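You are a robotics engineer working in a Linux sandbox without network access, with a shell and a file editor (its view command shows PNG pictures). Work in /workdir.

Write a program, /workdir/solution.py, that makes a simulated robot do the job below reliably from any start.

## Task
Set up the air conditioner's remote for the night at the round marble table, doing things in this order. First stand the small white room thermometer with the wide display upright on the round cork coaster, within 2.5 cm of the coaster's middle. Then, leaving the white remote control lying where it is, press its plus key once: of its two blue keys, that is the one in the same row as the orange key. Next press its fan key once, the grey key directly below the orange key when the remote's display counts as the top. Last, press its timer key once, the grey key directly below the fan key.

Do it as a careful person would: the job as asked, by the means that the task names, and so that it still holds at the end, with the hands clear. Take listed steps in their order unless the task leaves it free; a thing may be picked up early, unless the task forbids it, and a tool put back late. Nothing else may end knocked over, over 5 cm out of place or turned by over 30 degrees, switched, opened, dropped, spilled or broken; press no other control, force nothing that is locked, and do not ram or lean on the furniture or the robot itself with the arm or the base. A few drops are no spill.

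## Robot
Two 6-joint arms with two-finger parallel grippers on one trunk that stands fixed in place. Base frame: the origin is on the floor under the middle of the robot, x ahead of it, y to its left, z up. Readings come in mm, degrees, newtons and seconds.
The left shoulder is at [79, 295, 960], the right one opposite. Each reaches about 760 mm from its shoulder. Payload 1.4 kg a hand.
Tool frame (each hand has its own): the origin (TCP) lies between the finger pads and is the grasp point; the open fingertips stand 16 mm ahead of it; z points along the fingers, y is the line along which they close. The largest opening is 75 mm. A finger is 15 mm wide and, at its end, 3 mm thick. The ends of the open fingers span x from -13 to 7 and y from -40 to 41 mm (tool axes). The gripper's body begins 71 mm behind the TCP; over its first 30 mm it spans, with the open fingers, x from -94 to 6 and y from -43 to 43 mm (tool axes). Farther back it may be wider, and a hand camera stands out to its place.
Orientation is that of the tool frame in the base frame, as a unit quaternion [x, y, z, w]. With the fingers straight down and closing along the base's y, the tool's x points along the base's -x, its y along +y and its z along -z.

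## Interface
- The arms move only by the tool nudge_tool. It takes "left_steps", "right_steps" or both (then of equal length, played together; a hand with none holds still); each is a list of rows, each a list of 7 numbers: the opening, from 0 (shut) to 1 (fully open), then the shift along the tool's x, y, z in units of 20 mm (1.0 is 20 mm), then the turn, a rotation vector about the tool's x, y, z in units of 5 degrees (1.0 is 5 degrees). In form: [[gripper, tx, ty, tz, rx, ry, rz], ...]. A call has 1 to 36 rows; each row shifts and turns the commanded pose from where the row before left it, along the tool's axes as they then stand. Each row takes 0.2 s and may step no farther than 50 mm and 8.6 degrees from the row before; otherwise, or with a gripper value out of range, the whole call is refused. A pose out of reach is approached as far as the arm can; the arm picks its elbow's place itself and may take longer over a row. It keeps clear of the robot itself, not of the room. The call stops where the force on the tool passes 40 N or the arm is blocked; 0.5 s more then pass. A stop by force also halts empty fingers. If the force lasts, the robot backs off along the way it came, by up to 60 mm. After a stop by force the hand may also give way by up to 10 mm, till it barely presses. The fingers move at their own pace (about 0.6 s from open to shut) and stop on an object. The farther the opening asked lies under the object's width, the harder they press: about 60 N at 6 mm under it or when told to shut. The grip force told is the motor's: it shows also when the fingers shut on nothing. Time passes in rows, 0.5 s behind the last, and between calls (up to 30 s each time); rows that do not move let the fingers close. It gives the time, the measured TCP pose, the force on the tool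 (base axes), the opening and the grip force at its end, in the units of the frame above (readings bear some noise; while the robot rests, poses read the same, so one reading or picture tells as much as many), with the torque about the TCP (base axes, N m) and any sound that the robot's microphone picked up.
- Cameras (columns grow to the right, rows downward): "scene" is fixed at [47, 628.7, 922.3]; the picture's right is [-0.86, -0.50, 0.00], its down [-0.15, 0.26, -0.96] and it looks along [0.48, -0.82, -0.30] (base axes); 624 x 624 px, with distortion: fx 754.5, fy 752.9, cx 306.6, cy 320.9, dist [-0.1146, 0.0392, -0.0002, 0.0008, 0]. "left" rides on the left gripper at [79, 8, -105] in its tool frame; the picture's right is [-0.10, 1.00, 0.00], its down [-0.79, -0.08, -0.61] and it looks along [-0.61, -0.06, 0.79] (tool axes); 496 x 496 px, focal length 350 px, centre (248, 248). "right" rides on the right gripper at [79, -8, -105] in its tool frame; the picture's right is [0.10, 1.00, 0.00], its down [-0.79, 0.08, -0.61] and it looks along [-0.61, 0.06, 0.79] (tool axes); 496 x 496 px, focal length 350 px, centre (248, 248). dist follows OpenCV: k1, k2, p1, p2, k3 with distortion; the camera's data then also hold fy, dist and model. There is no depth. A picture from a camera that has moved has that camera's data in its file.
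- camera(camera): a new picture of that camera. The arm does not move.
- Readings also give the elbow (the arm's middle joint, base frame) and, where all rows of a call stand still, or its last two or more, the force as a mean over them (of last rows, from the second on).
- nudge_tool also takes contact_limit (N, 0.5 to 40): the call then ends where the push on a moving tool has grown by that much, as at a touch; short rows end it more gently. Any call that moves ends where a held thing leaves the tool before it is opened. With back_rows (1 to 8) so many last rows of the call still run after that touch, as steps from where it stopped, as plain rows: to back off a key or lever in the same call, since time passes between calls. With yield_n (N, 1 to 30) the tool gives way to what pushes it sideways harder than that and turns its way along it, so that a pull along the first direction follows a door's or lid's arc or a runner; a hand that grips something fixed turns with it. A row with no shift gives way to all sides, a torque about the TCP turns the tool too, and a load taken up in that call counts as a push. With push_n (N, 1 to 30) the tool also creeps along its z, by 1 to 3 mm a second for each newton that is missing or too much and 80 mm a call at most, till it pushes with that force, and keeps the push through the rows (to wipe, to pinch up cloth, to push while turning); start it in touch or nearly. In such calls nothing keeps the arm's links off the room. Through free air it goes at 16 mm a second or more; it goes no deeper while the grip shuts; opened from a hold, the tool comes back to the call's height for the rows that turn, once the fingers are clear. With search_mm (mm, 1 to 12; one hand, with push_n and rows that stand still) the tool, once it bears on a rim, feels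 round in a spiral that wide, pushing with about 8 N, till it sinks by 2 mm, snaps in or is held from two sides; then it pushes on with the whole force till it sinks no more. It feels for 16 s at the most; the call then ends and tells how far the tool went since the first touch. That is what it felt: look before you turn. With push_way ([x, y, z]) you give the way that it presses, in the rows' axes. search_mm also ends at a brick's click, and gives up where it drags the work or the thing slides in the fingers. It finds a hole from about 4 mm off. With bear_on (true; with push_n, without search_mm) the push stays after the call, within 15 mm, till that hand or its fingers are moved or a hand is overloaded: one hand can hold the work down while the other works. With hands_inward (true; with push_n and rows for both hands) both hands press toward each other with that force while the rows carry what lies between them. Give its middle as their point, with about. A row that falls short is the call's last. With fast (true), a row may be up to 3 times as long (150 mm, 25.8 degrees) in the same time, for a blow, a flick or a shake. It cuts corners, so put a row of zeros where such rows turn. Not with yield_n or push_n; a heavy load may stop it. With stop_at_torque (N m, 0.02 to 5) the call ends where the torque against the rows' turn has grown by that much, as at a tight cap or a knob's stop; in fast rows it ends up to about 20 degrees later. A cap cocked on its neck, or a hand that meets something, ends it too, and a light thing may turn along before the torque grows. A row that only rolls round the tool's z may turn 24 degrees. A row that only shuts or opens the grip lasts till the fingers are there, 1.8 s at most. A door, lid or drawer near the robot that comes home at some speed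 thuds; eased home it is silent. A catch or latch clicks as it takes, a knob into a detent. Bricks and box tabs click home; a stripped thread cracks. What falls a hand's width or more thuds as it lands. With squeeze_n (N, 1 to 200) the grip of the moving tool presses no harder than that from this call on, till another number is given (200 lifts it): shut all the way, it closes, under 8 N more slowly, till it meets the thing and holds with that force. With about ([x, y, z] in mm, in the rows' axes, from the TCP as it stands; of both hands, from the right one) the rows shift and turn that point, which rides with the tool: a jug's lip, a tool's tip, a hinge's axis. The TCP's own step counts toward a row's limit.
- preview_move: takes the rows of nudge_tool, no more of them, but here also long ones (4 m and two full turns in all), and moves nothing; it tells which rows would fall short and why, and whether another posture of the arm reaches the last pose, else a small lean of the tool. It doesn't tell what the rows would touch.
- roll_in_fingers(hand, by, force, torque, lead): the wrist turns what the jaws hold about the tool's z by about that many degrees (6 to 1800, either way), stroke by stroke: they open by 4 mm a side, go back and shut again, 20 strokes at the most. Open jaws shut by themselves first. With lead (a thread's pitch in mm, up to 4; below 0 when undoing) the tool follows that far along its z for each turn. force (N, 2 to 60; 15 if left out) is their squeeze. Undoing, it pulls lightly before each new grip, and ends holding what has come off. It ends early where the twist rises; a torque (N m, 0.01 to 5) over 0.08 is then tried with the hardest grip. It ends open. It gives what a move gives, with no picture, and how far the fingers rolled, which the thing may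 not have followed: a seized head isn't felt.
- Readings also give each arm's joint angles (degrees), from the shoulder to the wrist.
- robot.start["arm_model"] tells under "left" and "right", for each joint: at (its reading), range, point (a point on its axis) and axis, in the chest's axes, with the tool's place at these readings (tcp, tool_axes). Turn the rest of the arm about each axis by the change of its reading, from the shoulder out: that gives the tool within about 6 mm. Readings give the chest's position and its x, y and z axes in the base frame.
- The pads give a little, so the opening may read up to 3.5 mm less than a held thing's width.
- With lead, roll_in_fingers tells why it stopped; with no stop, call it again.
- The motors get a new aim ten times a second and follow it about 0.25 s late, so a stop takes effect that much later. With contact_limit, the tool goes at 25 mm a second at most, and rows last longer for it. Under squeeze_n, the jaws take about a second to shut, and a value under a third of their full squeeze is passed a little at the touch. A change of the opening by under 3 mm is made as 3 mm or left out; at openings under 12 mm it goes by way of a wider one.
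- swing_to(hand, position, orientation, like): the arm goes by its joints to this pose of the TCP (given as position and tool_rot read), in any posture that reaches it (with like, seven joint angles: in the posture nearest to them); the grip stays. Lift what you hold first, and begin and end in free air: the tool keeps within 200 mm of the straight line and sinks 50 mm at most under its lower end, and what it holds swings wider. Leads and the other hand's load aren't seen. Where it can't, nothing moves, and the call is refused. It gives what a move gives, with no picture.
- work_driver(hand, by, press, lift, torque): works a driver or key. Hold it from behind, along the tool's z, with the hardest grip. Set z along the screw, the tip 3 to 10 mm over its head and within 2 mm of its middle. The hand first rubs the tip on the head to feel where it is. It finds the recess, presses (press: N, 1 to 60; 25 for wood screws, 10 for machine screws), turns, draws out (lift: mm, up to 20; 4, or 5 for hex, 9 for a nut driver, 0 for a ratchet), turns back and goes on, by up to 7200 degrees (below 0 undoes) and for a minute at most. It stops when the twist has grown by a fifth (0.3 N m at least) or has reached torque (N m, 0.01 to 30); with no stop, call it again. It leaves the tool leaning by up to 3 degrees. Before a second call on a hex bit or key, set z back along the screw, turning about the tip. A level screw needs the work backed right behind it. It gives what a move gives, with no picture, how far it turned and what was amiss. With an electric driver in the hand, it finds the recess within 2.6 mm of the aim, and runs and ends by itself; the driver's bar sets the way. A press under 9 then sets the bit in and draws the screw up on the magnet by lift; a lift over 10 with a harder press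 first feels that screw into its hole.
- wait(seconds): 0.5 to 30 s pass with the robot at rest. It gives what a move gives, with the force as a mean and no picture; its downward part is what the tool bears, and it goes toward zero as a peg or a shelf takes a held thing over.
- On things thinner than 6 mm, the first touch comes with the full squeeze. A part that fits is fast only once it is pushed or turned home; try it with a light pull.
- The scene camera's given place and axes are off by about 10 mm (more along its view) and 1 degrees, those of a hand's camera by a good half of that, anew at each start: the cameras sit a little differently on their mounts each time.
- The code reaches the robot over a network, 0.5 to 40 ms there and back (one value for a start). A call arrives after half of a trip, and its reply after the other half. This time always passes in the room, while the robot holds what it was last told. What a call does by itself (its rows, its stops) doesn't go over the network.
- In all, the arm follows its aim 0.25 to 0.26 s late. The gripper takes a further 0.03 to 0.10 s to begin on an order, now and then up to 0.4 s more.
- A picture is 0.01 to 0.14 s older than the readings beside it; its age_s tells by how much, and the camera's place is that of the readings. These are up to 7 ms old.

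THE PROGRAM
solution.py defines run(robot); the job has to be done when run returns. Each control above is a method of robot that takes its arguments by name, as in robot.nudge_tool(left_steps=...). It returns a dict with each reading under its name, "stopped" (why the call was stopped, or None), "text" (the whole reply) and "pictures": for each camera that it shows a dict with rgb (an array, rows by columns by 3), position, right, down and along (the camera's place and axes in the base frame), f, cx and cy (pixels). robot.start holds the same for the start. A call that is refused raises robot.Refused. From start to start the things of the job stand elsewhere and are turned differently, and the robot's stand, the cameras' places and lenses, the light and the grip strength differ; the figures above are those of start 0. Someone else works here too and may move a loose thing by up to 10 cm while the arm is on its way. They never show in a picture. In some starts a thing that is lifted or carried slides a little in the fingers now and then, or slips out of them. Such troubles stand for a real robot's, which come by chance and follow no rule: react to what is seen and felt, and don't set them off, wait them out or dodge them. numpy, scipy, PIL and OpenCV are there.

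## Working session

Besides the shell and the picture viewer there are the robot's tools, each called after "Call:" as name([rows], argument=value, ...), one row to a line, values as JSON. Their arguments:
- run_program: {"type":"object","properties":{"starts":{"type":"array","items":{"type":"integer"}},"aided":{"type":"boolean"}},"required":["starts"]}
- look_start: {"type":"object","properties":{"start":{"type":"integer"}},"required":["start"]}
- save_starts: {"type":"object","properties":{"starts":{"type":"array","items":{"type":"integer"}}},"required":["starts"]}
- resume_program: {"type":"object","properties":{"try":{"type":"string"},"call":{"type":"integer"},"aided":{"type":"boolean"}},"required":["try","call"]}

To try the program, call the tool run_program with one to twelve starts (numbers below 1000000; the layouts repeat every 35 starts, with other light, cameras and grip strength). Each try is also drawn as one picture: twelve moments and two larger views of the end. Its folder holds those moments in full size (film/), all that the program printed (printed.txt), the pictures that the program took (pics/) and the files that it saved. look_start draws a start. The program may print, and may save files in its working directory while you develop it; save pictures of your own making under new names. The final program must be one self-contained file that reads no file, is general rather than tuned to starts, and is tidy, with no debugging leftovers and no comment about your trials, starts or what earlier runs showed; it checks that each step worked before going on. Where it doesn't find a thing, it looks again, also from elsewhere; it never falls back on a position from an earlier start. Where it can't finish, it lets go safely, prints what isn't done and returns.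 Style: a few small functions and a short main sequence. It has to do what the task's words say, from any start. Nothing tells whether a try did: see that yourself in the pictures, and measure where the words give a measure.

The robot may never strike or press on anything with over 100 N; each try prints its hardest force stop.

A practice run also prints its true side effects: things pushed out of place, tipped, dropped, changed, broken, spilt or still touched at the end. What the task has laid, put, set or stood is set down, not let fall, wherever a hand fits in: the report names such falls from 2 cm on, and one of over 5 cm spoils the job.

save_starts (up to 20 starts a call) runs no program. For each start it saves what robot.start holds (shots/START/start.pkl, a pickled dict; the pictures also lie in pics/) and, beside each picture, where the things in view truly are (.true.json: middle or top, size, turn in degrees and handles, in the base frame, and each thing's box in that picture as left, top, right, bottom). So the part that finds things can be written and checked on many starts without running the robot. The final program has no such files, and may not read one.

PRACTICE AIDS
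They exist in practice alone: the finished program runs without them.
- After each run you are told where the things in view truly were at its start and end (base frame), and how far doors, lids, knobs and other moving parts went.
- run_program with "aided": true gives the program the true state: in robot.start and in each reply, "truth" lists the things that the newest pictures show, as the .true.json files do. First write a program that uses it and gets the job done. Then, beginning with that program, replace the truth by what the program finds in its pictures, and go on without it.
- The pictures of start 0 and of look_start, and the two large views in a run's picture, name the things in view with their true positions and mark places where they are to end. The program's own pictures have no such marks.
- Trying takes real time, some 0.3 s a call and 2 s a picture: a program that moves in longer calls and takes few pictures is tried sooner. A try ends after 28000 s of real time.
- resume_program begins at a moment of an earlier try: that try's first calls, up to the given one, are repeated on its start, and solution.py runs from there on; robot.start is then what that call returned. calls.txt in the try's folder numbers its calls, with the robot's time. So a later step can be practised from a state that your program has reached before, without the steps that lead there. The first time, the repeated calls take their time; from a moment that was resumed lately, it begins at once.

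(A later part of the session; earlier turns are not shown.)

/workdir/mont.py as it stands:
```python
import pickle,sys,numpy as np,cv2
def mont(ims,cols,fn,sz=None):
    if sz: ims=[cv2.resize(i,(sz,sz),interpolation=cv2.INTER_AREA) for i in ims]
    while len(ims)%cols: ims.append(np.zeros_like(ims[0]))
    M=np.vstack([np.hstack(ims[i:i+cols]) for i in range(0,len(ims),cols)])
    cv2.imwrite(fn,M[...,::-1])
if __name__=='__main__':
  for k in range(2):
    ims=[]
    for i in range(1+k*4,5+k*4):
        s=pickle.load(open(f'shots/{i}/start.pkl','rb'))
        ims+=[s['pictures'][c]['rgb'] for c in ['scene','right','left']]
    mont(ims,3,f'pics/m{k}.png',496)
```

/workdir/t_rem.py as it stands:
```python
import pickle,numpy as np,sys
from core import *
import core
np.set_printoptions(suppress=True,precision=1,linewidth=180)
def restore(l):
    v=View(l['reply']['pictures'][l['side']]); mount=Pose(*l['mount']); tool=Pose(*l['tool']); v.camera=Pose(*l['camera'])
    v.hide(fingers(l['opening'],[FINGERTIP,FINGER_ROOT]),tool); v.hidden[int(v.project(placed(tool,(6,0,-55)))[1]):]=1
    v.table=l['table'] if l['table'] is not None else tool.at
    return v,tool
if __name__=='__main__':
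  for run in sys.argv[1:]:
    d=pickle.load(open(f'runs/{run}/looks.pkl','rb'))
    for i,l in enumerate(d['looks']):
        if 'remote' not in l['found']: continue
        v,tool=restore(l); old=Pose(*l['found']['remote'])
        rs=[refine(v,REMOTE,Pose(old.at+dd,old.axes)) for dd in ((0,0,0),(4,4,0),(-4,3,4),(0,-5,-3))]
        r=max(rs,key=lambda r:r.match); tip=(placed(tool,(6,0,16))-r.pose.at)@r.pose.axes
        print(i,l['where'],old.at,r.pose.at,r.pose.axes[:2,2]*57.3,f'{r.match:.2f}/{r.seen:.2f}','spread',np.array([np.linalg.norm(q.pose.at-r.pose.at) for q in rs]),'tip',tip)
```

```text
truly, at the start (base frame, mm): room thermometer middle [344.0, 61.0, 592.0], turned -90.0 degrees; coaster top [671.0, 94.0, 556.0], turned 96.0 degrees; white remote plus key middle [468.0, -79.0, 573.0], slid to -0.0 (shut 0.0, open 1.0); white remote fan key middle [446.0, -45.0, 573.0], slid to -0.0 (shut 0.0, open 1.0); white remote timer key middle [427.0, -46.0, 573.0], slid to -0.0 (shut 0.0, open 1.0); white remote light key middle [429.0, -82.0, 573.0], slid to -0.0 (shut 0.0, open 1.0); white remote minus key middle [448.0, -80.0, 573.0], slid to -0.0 (shut 0.0, open 1.0); white remote turbo key middle [428.0, -64.0, 573.0], slid to -0.0 (shut 0.0, open 1.0); white remote swing key middle [447.0, -63.0, 573.0], slid to -0.0 (shut 0.0, open 1.0); white remote mode key middle [467.0, -61.0, 573.0], slid to -0.0 (shut 0.0, open 1.0); white remote control middle [447.0, -63.0, 561.0], turned -86.0 degrees; white remote power key middle [466.0, -44.0, 573.0], slid to -0.0 (shut 0.0, open 1.0); coaster middle [671.0, 94.0, 553.0], turned 96.0 degrees; round marble table middle [494.0, -32.0, 275.0], turned -90.0 degrees; remote stand middle [674.0, -112.0, 600.0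], turned -90.0 degrees
truly, at the end (base frame, mm): room thermometer middle [675.0, 95.0, 598.0], turned -19.0 degrees; coaster top [671.0, 94.0, 556.0], turned 96.0 degrees; white remote plus key middle [468.0, -79.0, 573.0], slid to -0.0 (shut 0.0, open 1.0); white remote fan key middle [446.0, -45.0, 573.0], slid to -0.0 (shut 0.0, open 1.0); white remote timer key middle [427.0, -46.0, 573.0], slid to -0.0 (shut 0.0, open 1.0); white remote light key middle [429.0, -82.0, 573.0], slid to -0.0 (shut 0.0, open 1.0); white remote minus key middle [448.0, -80.0, 573.0], slid to -0.0 (shut 0.0, open 1.0); white remote turbo key middle [428.0, -64.0, 573.0], slid to -0.0 (shut 0.0, open 1.0); white remote swing key middle [447.0, -63.0, 573.0], slid to -0.0 (shut 0.0, open 1.0); white remote mode key middle [467.0, -61.0, 573.0], slid to -0.0 (shut 0.0, open 1.0); white remote control middle [447.0, -63.0, 561.0], turned -86.0 degrees; white remote power key middle [466.0, -44.0, 573.0], slid to -0.0 (shut 0.0, open 1.0); remote stand middle [674.0, -112.0, 600.0], turned -90.0 degrees; coaster middle [671.0, 94.0, 553.0], turned 96.0 degrees
truly, parts that move: white remote plus key slides from 0 (shut) to 1 (open) mm: -0 at the start, -0 to -0 on the way, -0 at the end; white remote fan key slides from 0 (shut) to 1 (open) mm: -0 at the start, -0 to -0 on the way, -0 at the end; white remote timer key slides from 0 (shut) to 1 (open) mm: -0 at the start, -0 to -0 on the way, -0 at the end; white remote light key slides from 0 (shut) to 1 (open) mm: -0 at the start, -0 to -0 on the way, -0 at the end; white remote minus key slides from 0 (shut) to 1 (open) mm: -0 at the start, -0 to -0 on the way, -0 at the end; white remote turbo key slides from 0 (shut) to 1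 (open) mm: -0 at the start, -0 to -0 on the way, -0 at the end; white remote swing key slides from 0 (shut) to 1 (open) mm: -0 at the start, -0 to -0 on the way, -0 at the end; white remote mode key slides from 0 (shut) to 1 (open) mm: -0 at the start, -0 to -0 on the way, -0 at the end
heard 1 1 1 looks 28

start 109: the program ran to its end; ended at 100 s after 83 calls; force stops 0; side effects: none; picture: runs/026_start109/film.png
truly, at the start (base frame, mm): room thermometer middle [377.0, 19.0, 592.0], turned -90.0 degrees; coaster top [656.0, 113.0, 556.0], turned -5.0 degrees; white remote plus key middle [518.0, -79.0, 573.0], slid to -0.0 (shut 0.0, open 1.0); white remote fan key middle [496.0, -45.0, 573.0], slid to -0.0 (shut 0.0, open 1.0); white remote timer key middle [477.0, -46.0, 573.0], slid to -0.0 (shut 0.0, open 1.0); white remote light key middle [479.0, -82.0, 573.0], slid to -0.0 (shut 0.0, open 1.0); white remote turbo key middle [478.0, -64.0, 573.0], slid to -0.0 (shut 0.0, open 1.0); white remote minus key middle [498.0, -80.0, 573.0], slid to -0.0 (shut 0.0, open 1.0); white remote swing key middle [497.0, -63.0, 573.0], slid to -0.0 (shut 0.0, open 1.0); white remote mode key middle [517.0, -61.0, 573.0], slid to -0.0 (shut 0.0, open 1.0); white remote control middle [497.0, -63.0, 561.0], turned -86.0 degrees; white remote power key middle [516.0, -44.0, 573.0], slid to -0.0 (shut 0.0, open 1.0); round marble table middle [544.0, -32.0, 275.0], turned -90.0 degrees; coaster middle [656.0, 113.0, 553.0], turned -5.0 degrees; remote stand middle [724.0, -112.0, 600.0], turned -90.0 degrees
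truly, at the end (base frame, mm): room thermometer middle [659.0, 117.0, 598.0], turned -14.0 degrees; coaster top [656.0, 113.0, 556.0], turned -5.0 degrees; white remote plus key middle [518.0, -79.0, 573.0], slid to -0.0 (shut 0.0, open 1.0); white remote fan key middle [496.0, -45.0, 573.0], slid to -0.0 (shut 0.0, open 1.0); white remote timer key middle [477.0, -46.0, 573.0], slid to -0.0 (shut 0.0, open 1.0); white remote light key middle [479.0, -82.0, 573.0], slid to -0.0 (shut 0.0, open 1.0); white remote minus key middle [498.0, -80.0, 573.0], slid to -0.0 (shut 0.0, open 1.0); white remote turbo key middle [478.0, -64.0, 573.0], slid to -0.0 (shut 0.0, open 1.0); white remote swing key middle [497.0, -63.0, 573.0], slid to -0.0 (shut 0.0, open 1.0); white remote mode key middle [517.0, -61.0, 573.0], slid to -0.0 (shut 0.0, open 1.0); white remote control middle [497.0, -63.0, 561.0], turned -86.0 degrees; white remote power key middle [516.0, -44.0, 573.0], slid to -0.0 (shut 0.0, open 1.0); coaster middle [656.0, 113.0, 553.0], turned -5.0 degrees
truly, parts that move: white remote plus key slides from 0 (shut) to 1 (open) mm: -0 at the start, -0 to -0 on the way, -0 at the end; white remote fan key slides from 0 (shut) to 1 (open) mm: -0 at the start, -0 to -0 on the way, -0 at the end; white remote timer key slides from 0 (shut) to 1 (open) mm: -0 at the start, -0 to -0 on the way, -0 at the end; white remote light key slides from 0 (shut) to 1 (open) mm: -0 at the start, -0 to -0 on the way, -0 at the end; white remote turbo key slides from 0 (shut) to 1 (open) mm: -0 at the start, -0 to -0 on the way, -0 at the end; white remote minus key slides from 0 (shut) to 1 (open) mm: -0 at the start, -0 to -0 on the way, -0 at the end; white remote swing key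 slides from 0 (shut) to 1 (open) mm: -0 at the start, -0 to -0 on the way, -0 at the end; white remote mode key slides from 0 (shut) to 1 (open) mm: -0 at the start, -0 to -0 on the way, -0 at the end
heard 1 1 1 looks 30

start 110: the program ran to its end; ended at 91 s after 79 calls; force stops 0; side effects: none; picture: runs/026_start110/film.png
truly, at the start (base frame, mm): room thermometer middle [402.0, 155.0, 592.0], turned -90.0 degrees; coaster top [642.0, 124.0, 556.0], turned -159.0 degrees; white remote plus key middle [468.0, -79.0, 573.0], slid to -0.0 (shut 0.0, open 1.0); white remote fan key middle [446.0, -45.0, 573.0], slid to -0.0 (shut 0.0, open 1.0); white remote timer key middle [427.0, -46.0, 573.0], slid to -0.0 (shut 0.0, open 1.0); white remote light key middle [429.0, -81.0, 573.0], slid to -0.0 (shut 0.0, open 1.0); white remote minus key middle [448.0, -80.0, 573.0], slid to -0.0 (shut 0.0, open 1.0); white remote turbo key middle [428.0, -64.0, 573.0], slid to -0.0 (shut 0.0, open 1.0); white remote swing key middle [447.0, -63.0, 573.0], slid to -0.0 (shut 0.0, open 1.0); white remote mode key middle [467.0, -61.0, 573.0], slid to -0.0 (shut 0.0, open 1.0); white remote control middle [447.0, -63.0, 561.0], turned -86.0 degrees; white remote power key middle [466.0, -44.0, 573.0], slid to -0.0 (shut 0.0, open 1.0); round marble table middle [495.0, -32.0, 275.0], turned -90.0 degrees; remote stand middle [675.0, -112.0, 600.0], turned -90.0 degrees; coaster middle [642.0, 124.0, 553.0], turned -159.0 degrees
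truly, at the end (base frame, mm): room thermometer middle [644.0, 128.0, 598.0], turned -14.0 degrees; coaster top [642.0, 124.0, 556.0], turned -159.0 degrees; white remote plus key middle [468.0, -79.0, 573.0], slid to -0.0 (shut 0.0, open 1.0); white remote fan key middle [446.0, -45.0, 573.0], slid to -0.0 (shut 0.0, open 1.0); white remote timer key middle [427.0, -46.0, 573.0], slid to -0.0 (shut 0.0, open 1.0); white remote light key middle [429.0, -81.0, 573.0], slid to -0.0 (shut 0.0, open 1.0); white remote minus key middle [448.0, -80.0, 573.0], slid to -0.0 (shut 0.0, open 1.0); white remote turbo key middle [428.0, -64.0, 573.0], slid to -0.0 (shut 0.0, open 1.0); white remote swing key middle [447.0, -62.0, 573.0], slid to -0.0 (shut 0.0, open 1.0); white remote mode key middle [467.0, -61.0, 573.0], slid to -0.0 (shut 0.0, open 1.0); white remote control middle [448.0, -62.0, 561.0], turned -86.0 degrees; white remote power key middle [466.0, -43.0, 573.0], slid to -0.0 (shut 0.0, open 1.0); coaster middle [642.0, 124.0, 553.0], turned -159.0 degrees; remote stand middle [675.0, -112.0, 600.0], turned -90.0 degrees
truly, parts that move: white remote plus key slides from 0 (shut) to 1 (open) mm: -0 at the start, -0 to -0 on the way, -0 at the end; white remote fan key slides from 0 (shut) to 1 (open) mm: -0 at the start, -0 to -0 on the way, -0 at the end; white remote timer key slides from 0 (shut) to 1 (open) mm: -0 at the start, -0 to -0 on the way, -0 at the end; white remote light key slides from 0 (shut) to 1 (open) mm: -0 at the start, -0 to -0 on the way, -0 at the end; white remote minus key slides from 0 (shut) to 1 (open) mm: -0 at the start, -0 to -0 on the way, -0 at the end; white remote turbo key slides from 0 (shut) to 1 (open) mm: -0 at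 the start, -0 to -0 on the way, -0 at the end; white remote swing key slides from 0 (shut) to 1 (open) mm: -0 at the start, -0 to -0 on the way, -0 at the end; white remote mode key slides from 0 (shut) to 1 (open) mm: -0 at the start, -0 to -0 on the way, -0 at the end
heard 1 1 1 looks 28

start 111: the program ran to its end; ended at 90 s after 79 calls; force stops 0; side effects: none; picture: runs/026_start111/film.png
truly, at the start (base frame, mm): room thermometer middle [366.0, 103.0, 592.0], turned -90.0 degrees; coaster top [478.0, 38.0, 556.0], turned 82.0 degrees; white remote plus key middle [418.0, -129.0, 573.0], slid to -0.0 (shut 0.0, open 1.0); white remote fan key middle [396.0, -95.0, 573.0], slid to -0.0 (shut 0.0, open 1.0); white remote timer key middle [377.0, -96.0, 573.0], slid to -0.0 (shut 0.0, open 1.0); white remote light key middle [379.0, -131.0, 573.0], slid to -0.0 (shut 0.0, open 1.0); white remote minus key middle [398.0, -130.0, 573.0], slid to -0.0 (shut 0.0, open 1.0); white remote turbo key middle [378.0, -114.0, 573.0], slid to -0.0 (shut 0.0, open 1.0); white remote swing key middle [397.0, -113.0, 573.0], slid to -0.0 (shut 0.0, open 1.0); white remote mode key middle [417.0, -111.0, 573.0], slid to -0.0 (shut 0.0, open 1.0); white remote power key middle [416.0, -94.0, 573.0], slid to -0.0 (shut 0.0, open 1.0); white remote control middle [397.0, -113.0, 561.0], turned -86.0 degrees; round marble table middle [444.0, -82.0, 275.0], turned -90.0 degrees; coaster middle [478.0, 38.0, 553.0], turned 82.0 degrees; remote stand middle [624.0, -162.0, 600.0], turned -90.0 degrees
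truly, at the end (base frame, mm): room thermometer middle [480.0, 36.0, 598.0], turned -33.0 degrees; white remote plus key middle [418.0, -129.0, 573.0], slid to -0.0 (shut 0.0, open 1.0); white remote fan key middle [396.0, -95.0, 573.0], slid to -0.0 (shut 0.0, open 1.0); white remote timer key middle [377.0, -96.0, 573.0], slid to -0.0 (shut 0.0, open 1.0); white remote light key middle [379.0, -132.0, 573.0], slid to -0.0 (shut 0.0, open 1.0); white remote minus key middle [398.0, -130.0, 573.0], slid to -0.0 (shut 0.0, open 1.0); white remote turbo key middle [378.0, -114.0, 573.0], slid to -0.0 (shut 0.0, open 1.0); white remote swing key middle [397.0, -113.0, 573.0], slid to -0.0 (shut 0.0, open 1.0); white remote mode key middle [417.0, -111.0, 573.0], slid to -0.0 (shut 0.0, open 1.0); white remote control middle [397.0, -113.0, 561.0], turned -86.0 degrees; white remote power key middle [416.0, -94.0, 573.0], slid to -0.0 (shut 0.0, open 1.0); remote stand middle [624.0, -162.0, 600.0], turned -90.0 degrees; coaster middle [478.0, 38.0, 553.0], turned 82.0 degrees; round marble table middle [444.0, -82.0, 275.0], turned -90.0 degrees
truly, parts that move: white remote plus key slides from 0 (shut) to 1 (open) mm: -0 at the start, -0 to -0 on the way, -0 at the end; white remote fan key slides from 0 (shut) to 1 (open) mm: -0 at the start, -0 to -0 on the way, -0 at the end; white remote timer key slides from 0 (shut) to 1 (open) mm: -0 at the start, -0 to -0 on the way, -0 at the end; white remote light key slides from 0 (shut) to 1 (open) mm: -0 at the start, -0 to -0 on the way, -0 at the end; white remote minus key slides from 0 (shut) to 1 (open) mm: -0 at the start, -0 to -0 on the way, -0 at the end; white remote turbo key slides from 0 (shut) to 1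 (open) mm: -0 at the start, -0 to -0 on the way, -0 at the end; white remote swing key slides from 0 (shut) to 1 (open) mm: -0 at the start, -0 to -0 on the way, -0 at the end; white remote mode key slides from 0 (shut) to 1 (open) mm: -0 at the start, -0 to -0 on the way, -0 at the end
heard 1 1 1 looks 28

start 112: the program ran to its end; ended at 96 s after 83 calls; force stops 0; side effects: none; picture: runs/026_start112/film.png
truly, at the start (base frame, mm): room thermometer middle [357.0, 47.0, 592.0], turned -90.0 degrees; coaster top [543.0, 89.0, 556.0], turned 170.0 degrees; white remote plus key middle [468.0, -79.0, 573.0], slid to -0.0 (shut 0.0, open 1.0); white remote fan key middle [446.0, -45.0, 573.0], slid to -0.0 (shut 0.0, open 1.0); white remote timer key middle [427.0, -46.0, 573.0], slid to -0.0 (shut 0.0, open 1.0); white remote light key middle [429.0, -82.0, 573.0], slid to -0.0 (shut 0.0, open 1.0); white remote turbo key middle [428.0, -64.0, 573.0], slid to -0.0 (shut 0.0, open 1.0); white remote minus key middle [448.0, -80.0, 573.0], slid to -0.0 (shut 0.0, open 1.0); white remote swing key middle [447.0, -63.0, 573.0], slid to -0.0 (shut 0.0, open 1.0); white remote mode key middle [467.0, -61.0, 573.0], slid to -0.0 (shut 0.0, open 1.0); white remote power key middle [466.0, -44.0, 573.0], slid to -0.0 (shut 0.0, open 1.0); white remote control middle [447.0, -63.0, 561.0], turned -86.0 degrees; coaster middle [543.0, 89.0, 553.0], turned 170.0 degrees; round marble table middle [494.0, -32.0, 275.0], turned -90.0 degrees; remote stand middle [674.0, -112.0, 600.0], turned -90.0 degrees
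truly, at the end (base frame, mm): room thermometer middle [543.0, 91.0, 598.0], turned -21.0 degrees; coaster top [543.0, 89.0, 556.0], turned 170.0 degrees; white remote plus key middle [469.0, -78.0, 573.0], slid to -0.0 (shut 0.0, open 1.0); white remote fan key middle [447.0, -45.0, 573.0], slid to -0.0 (shut 0.0, open 1.0); white remote timer key middle [428.0, -46.0, 573.0], slid to -0.0 (shut 0.0, open 1.0); white remote light key middle [430.0, -81.0, 573.0], slid to -0.0 (shut 0.0, open 1.0); white remote minus key middle [449.0, -80.0, 573.0], slid to -0.0 (shut 0.0, open 1.0); white remote turbo key middle [429.0, -64.0, 573.0], slid to -0.0 (shut 0.0, open 1.0); white remote swing key middle [448.0, -62.0, 573.0], slid to -0.0 (shut 0.0, open 1.0); white remote mode key middle [468.0, -61.0, 573.0], slid to -0.0 (shut 0.0, open 1.0); white remote control middle [448.0, -62.0, 561.0], turned -86.0 degrees; white remote power key middle [467.0, -43.0, 573.0], slid to -0.0 (shut 0.0, open 1.0); coaster middle [543.0, 89.0, 553.0], turned 170.0 degrees; remote stand middle [674.0, -112.0, 600.0], turned -90.0 degrees
truly, parts that move: white remote plus key slides from 0 (shut) to 1 (open) mm: -0 at the start, -0 to -0 on the way, -0 at the end; white remote fan key slides from 0 (shut) to 1 (open) mm: -0 at the start, -0 to -0 on the way, -0 at the end; white remote timer key slides from 0 (shut) to 1 (open) mm: -0 at the start, -0 to -0 on the way, -0 at the end; white remote light key slides from 0 (shut) to 1 (open) mm: -0 at the start, -0 to -0 on the way, -0 at the end; white remote turbo key slides from 0 (shut) to 1 (open) mm: -0 at the start, -0 to -0 on the way, -0 at the end; white remote minus key slides from 0 (shut) to 1 (open) mm: -0 at the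 start, -0 to -0 on the way, -0 at the end; white remote swing key slides from 0 (shut) to 1 (open) mm: -0 at the start, -0 to -0 on the way, -0 at the end; white remote mode key slides from 0 (shut) to 1 (open) mm: -0 at the start, -0 to -0 on the way, -0 at the end
heard 1 1 1 looks 28

start 113: the program ran to its end; ended at 96 s after 84 calls; force stops 0; side effects: none; picture: runs/026_start113/film.png
truly, at the start (base frame, mm): room thermometer middle [381.0, 80.0, 592.0], turned -90.0 degrees; coaster top [614.0, 67.0, 556.0], turned -106.0 degrees; white remote plus key middle [468.0, -79.0, 573.0], slid to -0.0 (shut 0.0, open 1.0); white remote fan key middle [446.0, -45.0, 573.0], slid to -0.0 (shut 0.0, open 1.0); white remote timer key middle [427.0, -46.0, 573.0], slid to -0.0 (shut 0.0, open 1.0); white remote light key middle [429.0, -82.0, 573.0], slid to -0.0 (shut 0.0, open 1.0); white remote minus key middle [448.0, -80.0, 573.0], slid to -0.0 (shut 0.0, open 1.0); white remote turbo key middle [428.0, -64.0, 573.0], slid to -0.0 (shut 0.0, open 1.0); white remote swing key middle [447.0, -63.0, 573.0], slid to -0.0 (shut 0.0, open 1.0); white remote mode key middle [467.0, -61.0, 573.0], slid to -0.0 (shut 0.0, open 1.0); white remote control middle [447.0, -63.0, 561.0], turned -86.0 degrees; white remote power key middle [466.0, -44.0, 573.0], slid to -0.0 (shut 0.0, open 1.0); coaster middle [614.0, 67.0, 553.0], turned -106.0 degrees; remote stand middle [674.0, -112.0, 600.0], turned -90.0 degrees; round marble table middle [494.0, -32.0, 275.0], turned -90.0 degrees
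truly, at the end (base frame, mm): room thermometer middle [615.0, 65.0, 598.0], turned -22.0 degrees; coaster top [614.0, 67.0, 556.0], turned -106.0 degrees; white remote plus key middle [468.0, -79.0, 573.0], slid to -0.0 (shut 0.0, open 1.0); white remote fan key middle [446.0, -45.0, 573.0], slid to -0.0 (shut 0.0, open 1.0); white remote timer key middle [427.0, -46.0, 573.0], slid to -0.0 (shut 0.0, open 1.0); white remote light key middle [429.0, -81.0, 573.0], slid to -0.0 (shut 0.0, open 1.0); white remote minus key middle [448.0, -80.0, 573.0], slid to -0.0 (shut 0.0, open 1.0); white remote turbo key middle [428.0, -64.0, 573.0], slid to -0.0 (shut 0.0, open 1.0); white remote swing key middle [447.0, -63.0, 573.0], slid to -0.0 (shut 0.0, open 1.0); white remote mode key middle [467.0, -61.0, 573.0], slid to -0.0 (shut 0.0, open 1.0); white remote control middle [448.0, -63.0, 561.0], turned -86.0 degrees; white remote power key middle [466.0, -44.0, 573.0], slid to -0.0 (shut 0.0, open 1.0); coaster middle [614.0, 67.0, 553.0], turned -106.0 degrees; remote stand middle [674.0, -112.0, 600.0], turned -90.0 degrees
truly, parts that move: white remote plus key slides from 0 (shut) to 1 (open) mm: -0 at the start, -0 to -0 on the way, -0 at the end; white remote fan key slides from 0 (shut) to 1 (open) mm: -0 at the start, -0 to -0 on the way, -0 at the end; white remote timer key slides from 0 (shut) to 1 (open) mm: -0 at the start, -0 to -0 on the way, -0 at the end; white remote light key slides from 0 (shut) to 1 (open) mm: -0 at the start, -0 to -0 on the way, -0 at the end; white remote minus key slides from 0 (shut) to 1 (open) mm: -0 at the start, -0 to -0 on the way, -0 at the end; white remote turbo key slides from 0 (shut) to 1 (open) mm: -0 at the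 start, -0 to -0 on the way, -0 at the end; white remote swing key slides from 0 (shut) to 1 (open) mm: -0 at the start, -0 to -0 on the way, -0 at the end; white remote mode key slides from 0 (shut) to 1 (open) mm: -0 at the start, -0 to -0 on the way, -0 at the end
heard 1 1 1 looks 32

start 114: the program ran to its end; ended at 92 s after 76 calls; force stops 0; side effects: none; picture: runs/026_start114/film.png
truly, at the start (base frame, mm): room thermometer middle [309.0, 111.0, 592.0], turned -90.0 degrees; coaster top [480.0, 139.0, 556.0], turned 42.0 degrees; white remote plus key middle [418.0, -29.0, 573.0], slid to -0.0 (shut 0.0, open 1.0); white remote fan key middle [396.0, 5.0, 573.0], slid to -0.0 (shut 0.0, open 1.0); white remote timer key middle [377.0, 4.0, 573.0], slid to -0.0 (shut 0.0, open 1.0); white remote light key middle [379.0, -31.0, 573.0], slid to -0.0 (shut 0.0, open 1.0); white remote minus key middle [398.0, -30.0, 573.0], slid to -0.0 (shut 0.0, open 1.0); white remote turbo key middle [378.0, -14.0, 573.0], slid to -0.0 (shut 0.0, open 1.0); white remote swing key middle [397.0, -13.0, 573.0], slid to -0.0 (shut 0.0, open 1.0); white remote mode key middle [417.0, -11.0, 573.0], slid to -0.0 (shut 0.0, open 1.0); coaster middle [480.0, 139.0, 553.0], turned 42.0 degrees; white remote power key middle [416.0, 6.0, 573.0], slid to -0.0 (shut 0.0, open 1.0); white remote control middle [397.0, -13.0, 561.0], turned -86.0 degrees; white remote battery lid middle [348.0, -16.0, 552.0], slid to 0.0 (shut 0.0, open 54.0); remote stand middle [625.0, -62.0, 600.0], turned -90.0 degrees; round marble table middle [445.0, 18.0, 275.0], turned -90.0 degrees
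truly, at the end (base frame, mm): room thermometer middle [484.0, 140.0, 598.0], turned -19.0 degrees; coaster top [480.0, 139.0, 556.0], turned 42.0 degrees; white remote plus key middle [418.0, -29.0, 573.0], slid to -0.0 (shut 0.0, open 1.0); white remote fan key middle [396.0, 5.0, 573.0], slid to -0.0 (shut 0.0, open 1.0); white remote timer key middle [377.0, 4.0, 573.0], slid to -0.0 (shut 0.0, open 1.0); coaster middle [480.0, 139.0, 553.0], turned 42.0 degrees; white remote light key middle [379.0, -31.0, 573.0], slid to -0.0 (shut 0.0, open 1.0); white remote minus key middle [398.0, -30.0, 573.0], slid to -0.0 (shut 0.0, open 1.0); white remote turbo key middle [378.0, -14.0, 573.0], slid to -0.0 (shut 0.0, open 1.0); white remote swing key middle [397.0, -12.0, 573.0], slid to -0.0 (shut 0.0, open 1.0); white remote mode key middle [417.0, -11.0, 573.0], slid to -0.0 (shut 0.0, open 1.0); white remote control middle [398.0, -12.0, 561.0], turned -86.0 degrees; white remote power key middle [416.0, 7.0, 573.0], slid to -0.0 (shut 0.0, open 1.0); white remote battery lid middle [348.0, -16.0, 552.0], slid to 0.0 (shut 0.0, open 54.0); remote stand middle [625.0, -62.0, 600.0], turned -90.0 degrees
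truly, parts that move: white remote plus key slides from 0 (shut) to 1 (open) mm: -0 at the start, -0 to -0 on the way, -0 at the end; white remote fan key slides from 0 (shut) to 1 (open) mm: -0 at the start, -0 to -0 on the way, -0 at the end; white remote timer key slides from 0 (shut) to 1 (open) mm: -0 at the start, -0 to -0 on the way, -0 at the end; white remote light key slides from 0 (shut) to 1 (open) mm: -0 at the start, -0 to -0 on the way, -0 at the end; white remote minus key slides from 0 (shut) to 1 (open) mm: -0 at the start, -0 to -0 on the way, -0 at the end; white remote turbo key slides from 0 (shut) to 1 (open) mm: -0 at the start, -0 to -0 on the way, -0 at the end; white remote swing key slides from 0 (shut) to 1 (open) mm: -0 at the start, -0 to -0 on the way, -0 at the end; white remote mode key slides from 0 (shut) to 1 (open) mm: -0 at the start, -0 to -0 on the way, -0 at the end
heard 1 1 1 looks 27

start 115: the program ran to its end; ended at 103 s after 86 calls; force stops 0; side effects: none; picture: runs/026_start115/film.png
truly, at the start (base frame, mm): room thermometer middle [351.0, 105.0, 592.0], turned -90.0 degrees; coaster top [618.0, 140.0, 556.0], turned -177.0 degrees; white remote plus key middle [418.0, -29.0, 573.0], slid to -0.0 (shut 0.0, open 1.0); white remote fan key middle [396.0, 5.0, 573.0], slid to -0.0 (shut 0.0, open 1.0); white remote timer key middle [377.0, 4.0, 573.0], slid to -0.0 (shut 0.0, open 1.0); white remote light key middle [379.0, -31.0, 573.0], slid to -0.0 (shut 0.0, open 1.0); white remote minus key middle [398.0, -30.0, 573.0], slid to -0.0 (shut 0.0, open 1.0); white remote turbo key middle [378.0, -14.0, 573.0], slid to -0.0 (shut 0.0, open 1.0); white remote swing key middle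 [397.0, -13.0, 573.0], slid to -0.0 (shut 0.0, open 1.0); white remote mode key middle [417.0, -11.0, 573.0], slid to -0.0 (shut 0.0, open 1.0); white remote power key middle [416.0, 6.0, 573.0], slid to -0.0 (shut 0.0, open 1.0); white remote control middle [397.0, -13.0, 561.0], turned -86.0 degrees; round marble table middle [445.0, 18.0, 275.0], turned -90.0 degrees; remote stand middle [625.0, -62.0, 600.0], turned -90.0 degrees; coaster middle [618.0, 140.0, 553.0], turned -177.0 degrees
truly, at the end (base frame, mm): room thermometer middle [625.0, 140.0, 598.0], turned -17.0 degrees; coaster top [618.0, 140.0, 556.0], turned -177.0 degrees; white remote plus key middle [418.0, -29.0, 573.0], slid to -0.0 (shut 0.0, open 1.0); white remote control middle [397.0, -12.0, 561.0], turned -86.0 degrees; coaster middle [618.0, 140.0, 553.0], turned -177.0 degrees; remote stand middle [625.0, -62.0, 600.0], turned -90.0 degrees
truly, parts that move: white remote plus key slides from 0 (shut) to 1 (open) mm: -0 at the start, -0 to -0 on the way, -0 at the end; white remote fan key slides from 0 (shut) to 1 (open) mm: -0 at the start, -0 to -0 on the way, -0 at the end; white remote timer key slides from 0 (shut) to 1 (open) mm: -0 at the start, -0 to -0 on the way, -0 at the end; white remote light key slides from 0 (shut) to 1 (open) mm: -0 at the start, -0 to -0 on the way, -0 at the end; white remote minus key slides from 0 (shut) to 1 (open) mm: -0 at the start, -0 to -0 on the way, -0 at the end; white remote turbo key slides from 0 (shut) to 1 (open) mm: -0 at the start, -0 to -0 on the way, -0 at the end; white remote swing key slides from 0 (shut) to 1 (open) mm: -0 at the start, -0 to -0 on the way, -0 at the end; white remote mode key slides from 0 (shut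) to 1 (open) mm: -0 at the start, -0 to -0 on the way, -0 at the end
Starting over: the thermometer is no longer where it was.
heard 1 1 1 looks 31

start 116: the program ran to its end; ended at 96 s after 80 calls; force stops 0; side effects: none; picture: runs/026_start116/film.png
truly, at the start (base frame, mm): room thermometer middle [464.0, 133.0, 592.0], turned -90.0 degrees; coaster top [587.0, 92.0, 556.0], turned 146.0 degrees; white remote plus key middle [518.0, -79.0, 573.0], slid to -0.0 (shut 0.0, open 1.0); white remote fan key middle [496.0, -45.0, 573.0], slid to -0.0 (shut 0.0, open 1.0); white remote timer key middle [477.0, -46.0, 573.0], slid to -0.0 (shut 0.0, open 1.0); white remote light key middle [479.0, -82.0, 573.0], slid to -0.0 (shut 0.0, open 1.0); white remote turbo key middle [478.0, -64.0, 573.0], slid to -0.0 (shut 0.0, open 1.0); white remote minus key middle [498.0, -80.0, 573.0], slid to -0.0 (shut 0.0, open 1.0); white remote battery lid middle [448.0, -66.0, 552.0], slid to 0.0 (shut 0.0, open 54.0); white remote swing key middle [497.0, -63.0, 573.0], slid to -0.0 (shut 0.0, open 1.0); white remote mode key middle [517.0, -61.0, 573.0], slid to -0.0 (shut 0.0, open 1.0); white remote control middle [497.0, -63.0, 561.0], turned -86.0 degrees; white remote power key middle [516.0, -44.0, 573.0], slid to -0.0 (shut 0.0, open 1.0); coaster middle [587.0, 92.0, 553.0], turned 146.0 degrees; round marble table middle [544.0, -32.0, 275.0], turned -90.0 degrees; remote stand middle [724.0, -112.0, 600.0], turned -90.0 degrees
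truly, at the end (base frame, mm): room thermometer middle [590.0, 92.0, 598.0], turned -21.0 degrees; coaster top [587.0, 92.0, 556.0], turned 146.0 degrees; white remote plus key middle [518.0, -79.0, 573.0], slid to -0.0 (shut 0.0, open 1.0); white remote fan key middle [496.0, -45.0, 573.0], slid to -0.0 (shut 0.0, open 1.0); white remote timer key middle [477.0, -46.0, 573.0], slid to -0.0 (shut 0.0, open 1.0); white remote light key middle [479.0, -81.0, 573.0], slid to -0.0 (shut 0.0, open 1.0); white remote minus key middle [498.0, -80.0, 573.0], slid to -0.0 (shut 0.0, open 1.0); white remote turbo key middle [478.0, -64.0, 573.0], slid to -0.0 (shut 0.0, open 1.0); white remote swing key middle [497.0, -63.0, 573.0], slid to -0.0 (shut 0.0, open 1.0); white remote battery lid middle [448.0, -66.0, 552.0], slid to 0.0 (shut 0.0, open 54.0); white remote mode key middle [517.0, -61.0, 573.0], slid to -0.0 (shut 0.0, open 1.0); white remote control middle [498.0, -63.0, 561.0], turned -86.0 degrees; white remote power key middle [516.0, -44.0, 573.0], slid to -0.0 (shut 0.0, open 1.0); coaster middle [587.0, 92.0, 553.0], turned 146.0 degrees
truly, parts that move: white remote plus key slides from 0 (shut) to 1 (open) mm: -0 at the start, -0 to -0 on the way, -0 at the end; white remote fan key slides from 0 (shut) to 1 (open) mm: -0 at the start, -0 to -0 on the way, -0 at the end; white remote timer key slides from 0 (shut) to 1 (open) mm: -0 at the start, -0 to -0 on the way, -0 at the end; white remote light key slides from 0 (shut) to 1 (open) mm: -0 at the start, -0 to -0 on the way, -0 at the end; white remote turbo key slides from 0 (shut) to 1 (open) mm: -0 at the start, -0 to -0 on the way, -0 at the end; white remote minus key slides from 0 (shut) to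 1 (open) mm: -0 at the start, -0 to -0 on the way, -0 at the end; white remote battery lid slides from 0 (shut) to 54 (open) mm: 0 at the start, 0 to 0 on the way, 0 at the end; white remote swing key slides from 0 (shut) to 1 (open) mm: -0 at the start, -0 to -0 on the way, -0 at the end
heard 1 1 1 looks 29
```

```bash
cd /workdir && grep -n "right\|mv r\|SIGHT\|remote" runs/026_start106/log.txt | sed -n 8,75p | cut -c1-190; cat vw.py
```

```text
65:    mv r n8 ~[ 100.1   44.7 -148.7] -> [ 456.1 -117.6  673.2] F [-0.3, -0.2, 2.3] w 0.0 el 110 t 51.8    
66:    mv r n3 ~[-21.8 -10.2  -9.5] -> [ 434.8 -128.   661.1] F [-3.5, -1.1, 2.3] w 0.0 el 114 t 52.9    
67:  look15 right hover tcp [ 434.8 -127.9  637.9] err [0.6 0.4] dz -23.1 fing [-15.6  -3.7  17.4] 0.40
68:     remote 1.00/0.97 at [ 378.5 -128.   542. ] yaw 3.9 up [0.1 0.9]
69:SIGHT plus 55.3 [15.4  0.6  0. ] lean 26
70:    mv r n9 ~[-11.2  -4.8 -26.7] -> [ 425.6 -131.9  634.8] F [-1.3, 0.1, 1.5] w 0.0 el 114 t 55.7    
71:  look16 right hover tcp [ 425.6 -131.8  611.9] err [0.6 0.4] dz -23.1 fing [-15.6  -3.7  17.4] 0.40
72:     remote 1.00/1.00 at [ 379.5 -126.5  541.8] yaw 4.0 up [-0.3  0.5]
73:SIGHT plus 29.4 [3.9 1.1 0. ] lean 25
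74:    mv r n4 ~[ -8.3  -2.6 -11. ] -> [ 417.7 -134.9  623.4] F [-0.5, 0.2, 1.3] w 0.0 el 114 t 57.4    
75:  look17 right hover tcp [ 417.7 -134.8  600.3] err [0.6 0.4] dz -23.1 fing [-15.6  -3.7  17.4] 0.40
76:     remote 0.99/0.93 at [ 379.3 -126.1  542.2] yaw 4.1 up [-0.2  0.4]
77:SIGHT plus 17.5 [0.8 0.9 0. ] lean 24
78:    mv r n3 ~[-7.4 -2.5 -7.3] -> [ 410.8 -137.7  615.9] F [0.6, -0.3, 2.7] w 0.0 el 114 t 58.7    
79:  look18 right hover tcp [ 410.9 -137.8  592.8] err [0.6 0.4] dz -23.1 fing [-15.6  -3.7  17.4] 0.40
80:     remote 0.99/0.85 at [ 378.8 -125.7  542.7] yaw 4.2 up [-0.   0.4]
81:SIGHT plus 9.5 [-0.7  1.3  0. ] lean 23
82:    mv r n14 ~[18.8  8.9 20. ] -> [ 420.7 -133.6  623.7] F [1.3, 0.7, -2.5] w 0.0 el 114 t 62.4    
83:    mv r n3 ~[24.8 13.1 39.3] -> [ 449.1 -118.9  661.3] F [-0.7, -0.7, -0.4] w 0.0 el 112 t 63.5    
84:    mv r n3 ~[-22.  -10.3  -9.1] -> [ 431.2 -127.2  654.7] F [4.7, 1.9, -4.8] w 0.0 el 115 t 64.6    
85:  look19 right hover tcp [ 431.  -127.4  631.5] err [0.6 0.4] dz -23.1 fing [-15.6  -3.7  17.4] 0.40
86:     remote 1.00/1.00 at [ 379.7 -125.5  542.2] yaw 4.0 up [-0.3  0.5]
87:SIGHT plus 48.6 [14.8  0.2  0. ] lean 27
88:    mv r n8 ~[ -5.7  -2.6 -20.4] -> [ 429.9 -128.1  642.2] F [-3.1, -0.6, 2.6] w 0.0 el 116 t 67.1    
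89:  look20 right hover tcp [ 429.9 -127.6  619.1] err [0.6 0.4] dz -23.1 fing [-15.6  -3.7  17.4] 0.40
90:     remote 1.00/1.00 at [ 378.1 -126.   540.7] yaw 4.1 up [-0.1  0.6]
91:SIGHT plus 37.8 [4.1 0.2 0. ] lean 28
92:    mv r n5 ~[-15.5  -7.  -18.8] -> [ 415.8 -134.3  622.7] F [-0.7, -0.7, 2.5] w 0.0 el 116 t 69.1    
93:  look21 right hover tcp [ 415.6 -134.3  599.6] err [0.6 0.4] dz -23.1 fing [-15.6  -3.7  17.4] 0.40
94:     remote 0.99/0.93 at [ 378.5 -125.7  541.5] yaw 4.1 up [-0.1  0.4]
95:SIGHT plus 17.5 [1.4 0.1 0. ] lean 25
96:    mv r n3 ~[-6.6 -3.  -7.3] -> [ 409.1 -136.9  615.3] F [-1.0, 0.0, 3.3] w 0.0 el 116 t 70.6    
97:  look22 right hover tcp [ 409.2 -136.7  592.4] err [0.6 0.4] dz -23.1 fing [-15.6  -3.7  17.4] 0.40
98:     remote 0.98/0.87 at [ 378.3 -125.4  541.7] yaw 4.2 up [-0.1  0.4]
99:SIGHT plus 10.1 [0.4 0.  0. ] lean 24
100:    mv r n15 ~[18.3  8.7 19.2] -> [ 417.5 -133.4  623.7] F [-0.4, -0.1, -2.2] w 0.0 el 116 t 74.4    
101:    mv r n3 ~[27.8 13.4 38.2] -> [ 448.6 -118.6  661.6] F [0.3, 0.2, -0.8] w 0.0 el 113 t 75.6    
102:    mv r n3 ~[-21.9 -10.4  -9.2] -> [ 430.8 -127.8  653.4] F [1.1, 0.8, -4.2] w 0.0 el 116 t 76.7    
103:  look23 right hover tcp [ 430.9 -127.7  630.4] err [0.6 0.4] dz -23.1 fing [-15.6  -3.7  17.4] 0.40
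104:     remote 1.00/1.00 at [ 380.1 -126.3  541.8] yaw 3.9 up [-0.3  0.5]
105:SIGHT plus 47.9 [14.4 -0.5  0. ] lean 27
106:    mv r n7 ~[ -5.3  -3.1 -19.7] -> [ 430.  -128.8  641.3] F [-3.8, -1.8, 5.3] w 0.0 el 116 t 79.0    
107:  look24 right hover tcp [ 429.8 -128.5  617.9] err [0.6 0.4] dz -23.1 fing [-15.6  -3.7  17.4] 0.40
108:     remote 1.00/1.00 at [ 378.  -127.1  540.3] yaw 3.9 up [0.  0.7]
109:SIGHT plus 37.1 [ 3.4 -0.   0. ] lean 28
110:    mv r n5 ~[-15.5  -7.3 -18.1] -> [ 415.  -134.5  622.6] F [-2.0, -1.7, 2.5] w 0.0 el 116 t 80.9    
111:  look25 right hover tcp [ 415.  -134.8  599.8] err [0.6 0.4] dz -23.1 fing [-15.6  -3.7  17.4] 0.40
112:     remote 0.99/0.91 at [ 378.7 -126.3  541.6] yaw 4.0 up [-0.2  0.5]
113:SIGHT plus 17.5 [ 2.  -0.1  0. ] lean 25
114:    mv r n3 ~[-6.  -3.  -7.3] -> [ 407.5 -138.4  614.2] F [-1.2, -0.6, 2.3] w 0.0 el 116 t 82.5    
115:  look26 right hover tcp [ 407.4 -138.1  591.2] err [0.6 0.4] dz -23.1 fing [-15.6  -3.7  17.4] 0.40
116:     remote 0.98/0.85 at [ 378.7 -126.   542. ] yaw 4.0 up [-0.   0.4]
117:SIGHT plus 8.6 [ 1.1 -0.3  0. ] lean 24
118:    mv r n15 ~[19.7  9.2 21.2] -> [ 419.3 -133.5  624.7] F [2.0, 1.0, -3.9] w 0.0 el 116 t 86.3    
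119:    mv r n3 ~[26.9 13.2 37. ] -> [ 448.1 -119.5  661. ] F [0.9, -0.6, -1.8] w 0.0 el 113 t 87.4    
120:    mv r n3 ~[-22.  -10.4  -8.9] -> [ 428.4 -128.4  652.6] F [1.4, -0.5, -2.1] w 0.0 el 115 t 88.7    
121:  look27 right hover tcp [ 428.3 -128.1  629.6] err [0.6 0.4] dz -23.1 fing [-15.6  -3.7  17.4] 0.40
122:     remote 1.00/1.00 at [ 379.9 -125.7  542.1] yaw 4.1 up [-0.4  0.5]
123:SIGHT plus 46.9 [16.5 -0.4  0. ] lean 27
124:    mv r n7 ~[ -2.5  -1.7 -18.6] -> [ 432.5 -126.9  642.2] F [-1.2, -1.1, 2.6] w 0.0 el 115 t 91.0    
125:  look28 right hover tcp [ 432.6 -126.9  619.4] err [0.6 0.4] dz -23.1 fing [-15.6  -3.7  17.4] 0.40
126:     remote 1.00/1.00 at [ 379.1 -126.1  540.7] yaw 4.0 up [-0.3  0.5]
127:SIGHT plus 38.1 [1.9 0.3 0. ] lean 28
128:    mv r n6 ~[-17.6  -7.9 -18.9] -> [ 416.7 -134.8  623.2] F [0.3, 0.7, 1.6] w 0.0 el 116 t 93.0    
129:  look29 right hover tcp [ 416.8 -134.8  600.1] err [0.6 0.4] dz -23.1 fing [-15.6  -3.7  17.4] 0.40
130:     remote 0.99/0.93 at [ 379.1 -126.5  541.7] yaw 4.0 up [-0.1  0.5]
131:SIGHT plus 17.8 [0.9 0.2 0. ] lean 25
132:    mv r n3 ~[-7.2 -3.2 -7.5] -> [ 410.2 -137.7  616.1] F [-0.8, 0.6, 1.8] w 0.0 el 116 t 94.3    
"""vw.py RUN cols size looks... : pictures with the fitted outlines"""
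import sys,pickle,numpy as np,cv2
from core import *
from t_rem import restore
from mont import mont
d=pickle.load(open(f'runs/{sys.argv[1]}/looks.pkl','rb')); cols,sz=int(sys.argv[2]),int(sys.argv[3]); ims=[]
M={'thermometer':THERMOMETER,'coaster':COASTER,'remote':REMOTE}
for i in map(int,sys.argv[4:]):
    l=d['looks'][i]; v,tool=restore(l); im=cv2.resize(l['reply']['pictures'][l['side']]['rgb'],(sz,sz),interpolation=cv2.INTER_CUBIC); k=sz/496
    for n,p in l['found'].items():
        pts,nm,gaps,_=edges(v,M[n].parts,Pose(*p),3)
        for q,g in zip((v.project(pts)+.5)*k,gaps): cv2.circle(im,(int(q[0]),int(q[1])),1,(0,255,0) if abs(g)<1.6 else (255,0,0),-1)
    cv2.putText(im,f'{i} {l["where"]}',(3,14),0,.5,(255,255,0),1); ims.append(im)
mont(ims,cols,'pics/m.png')
```

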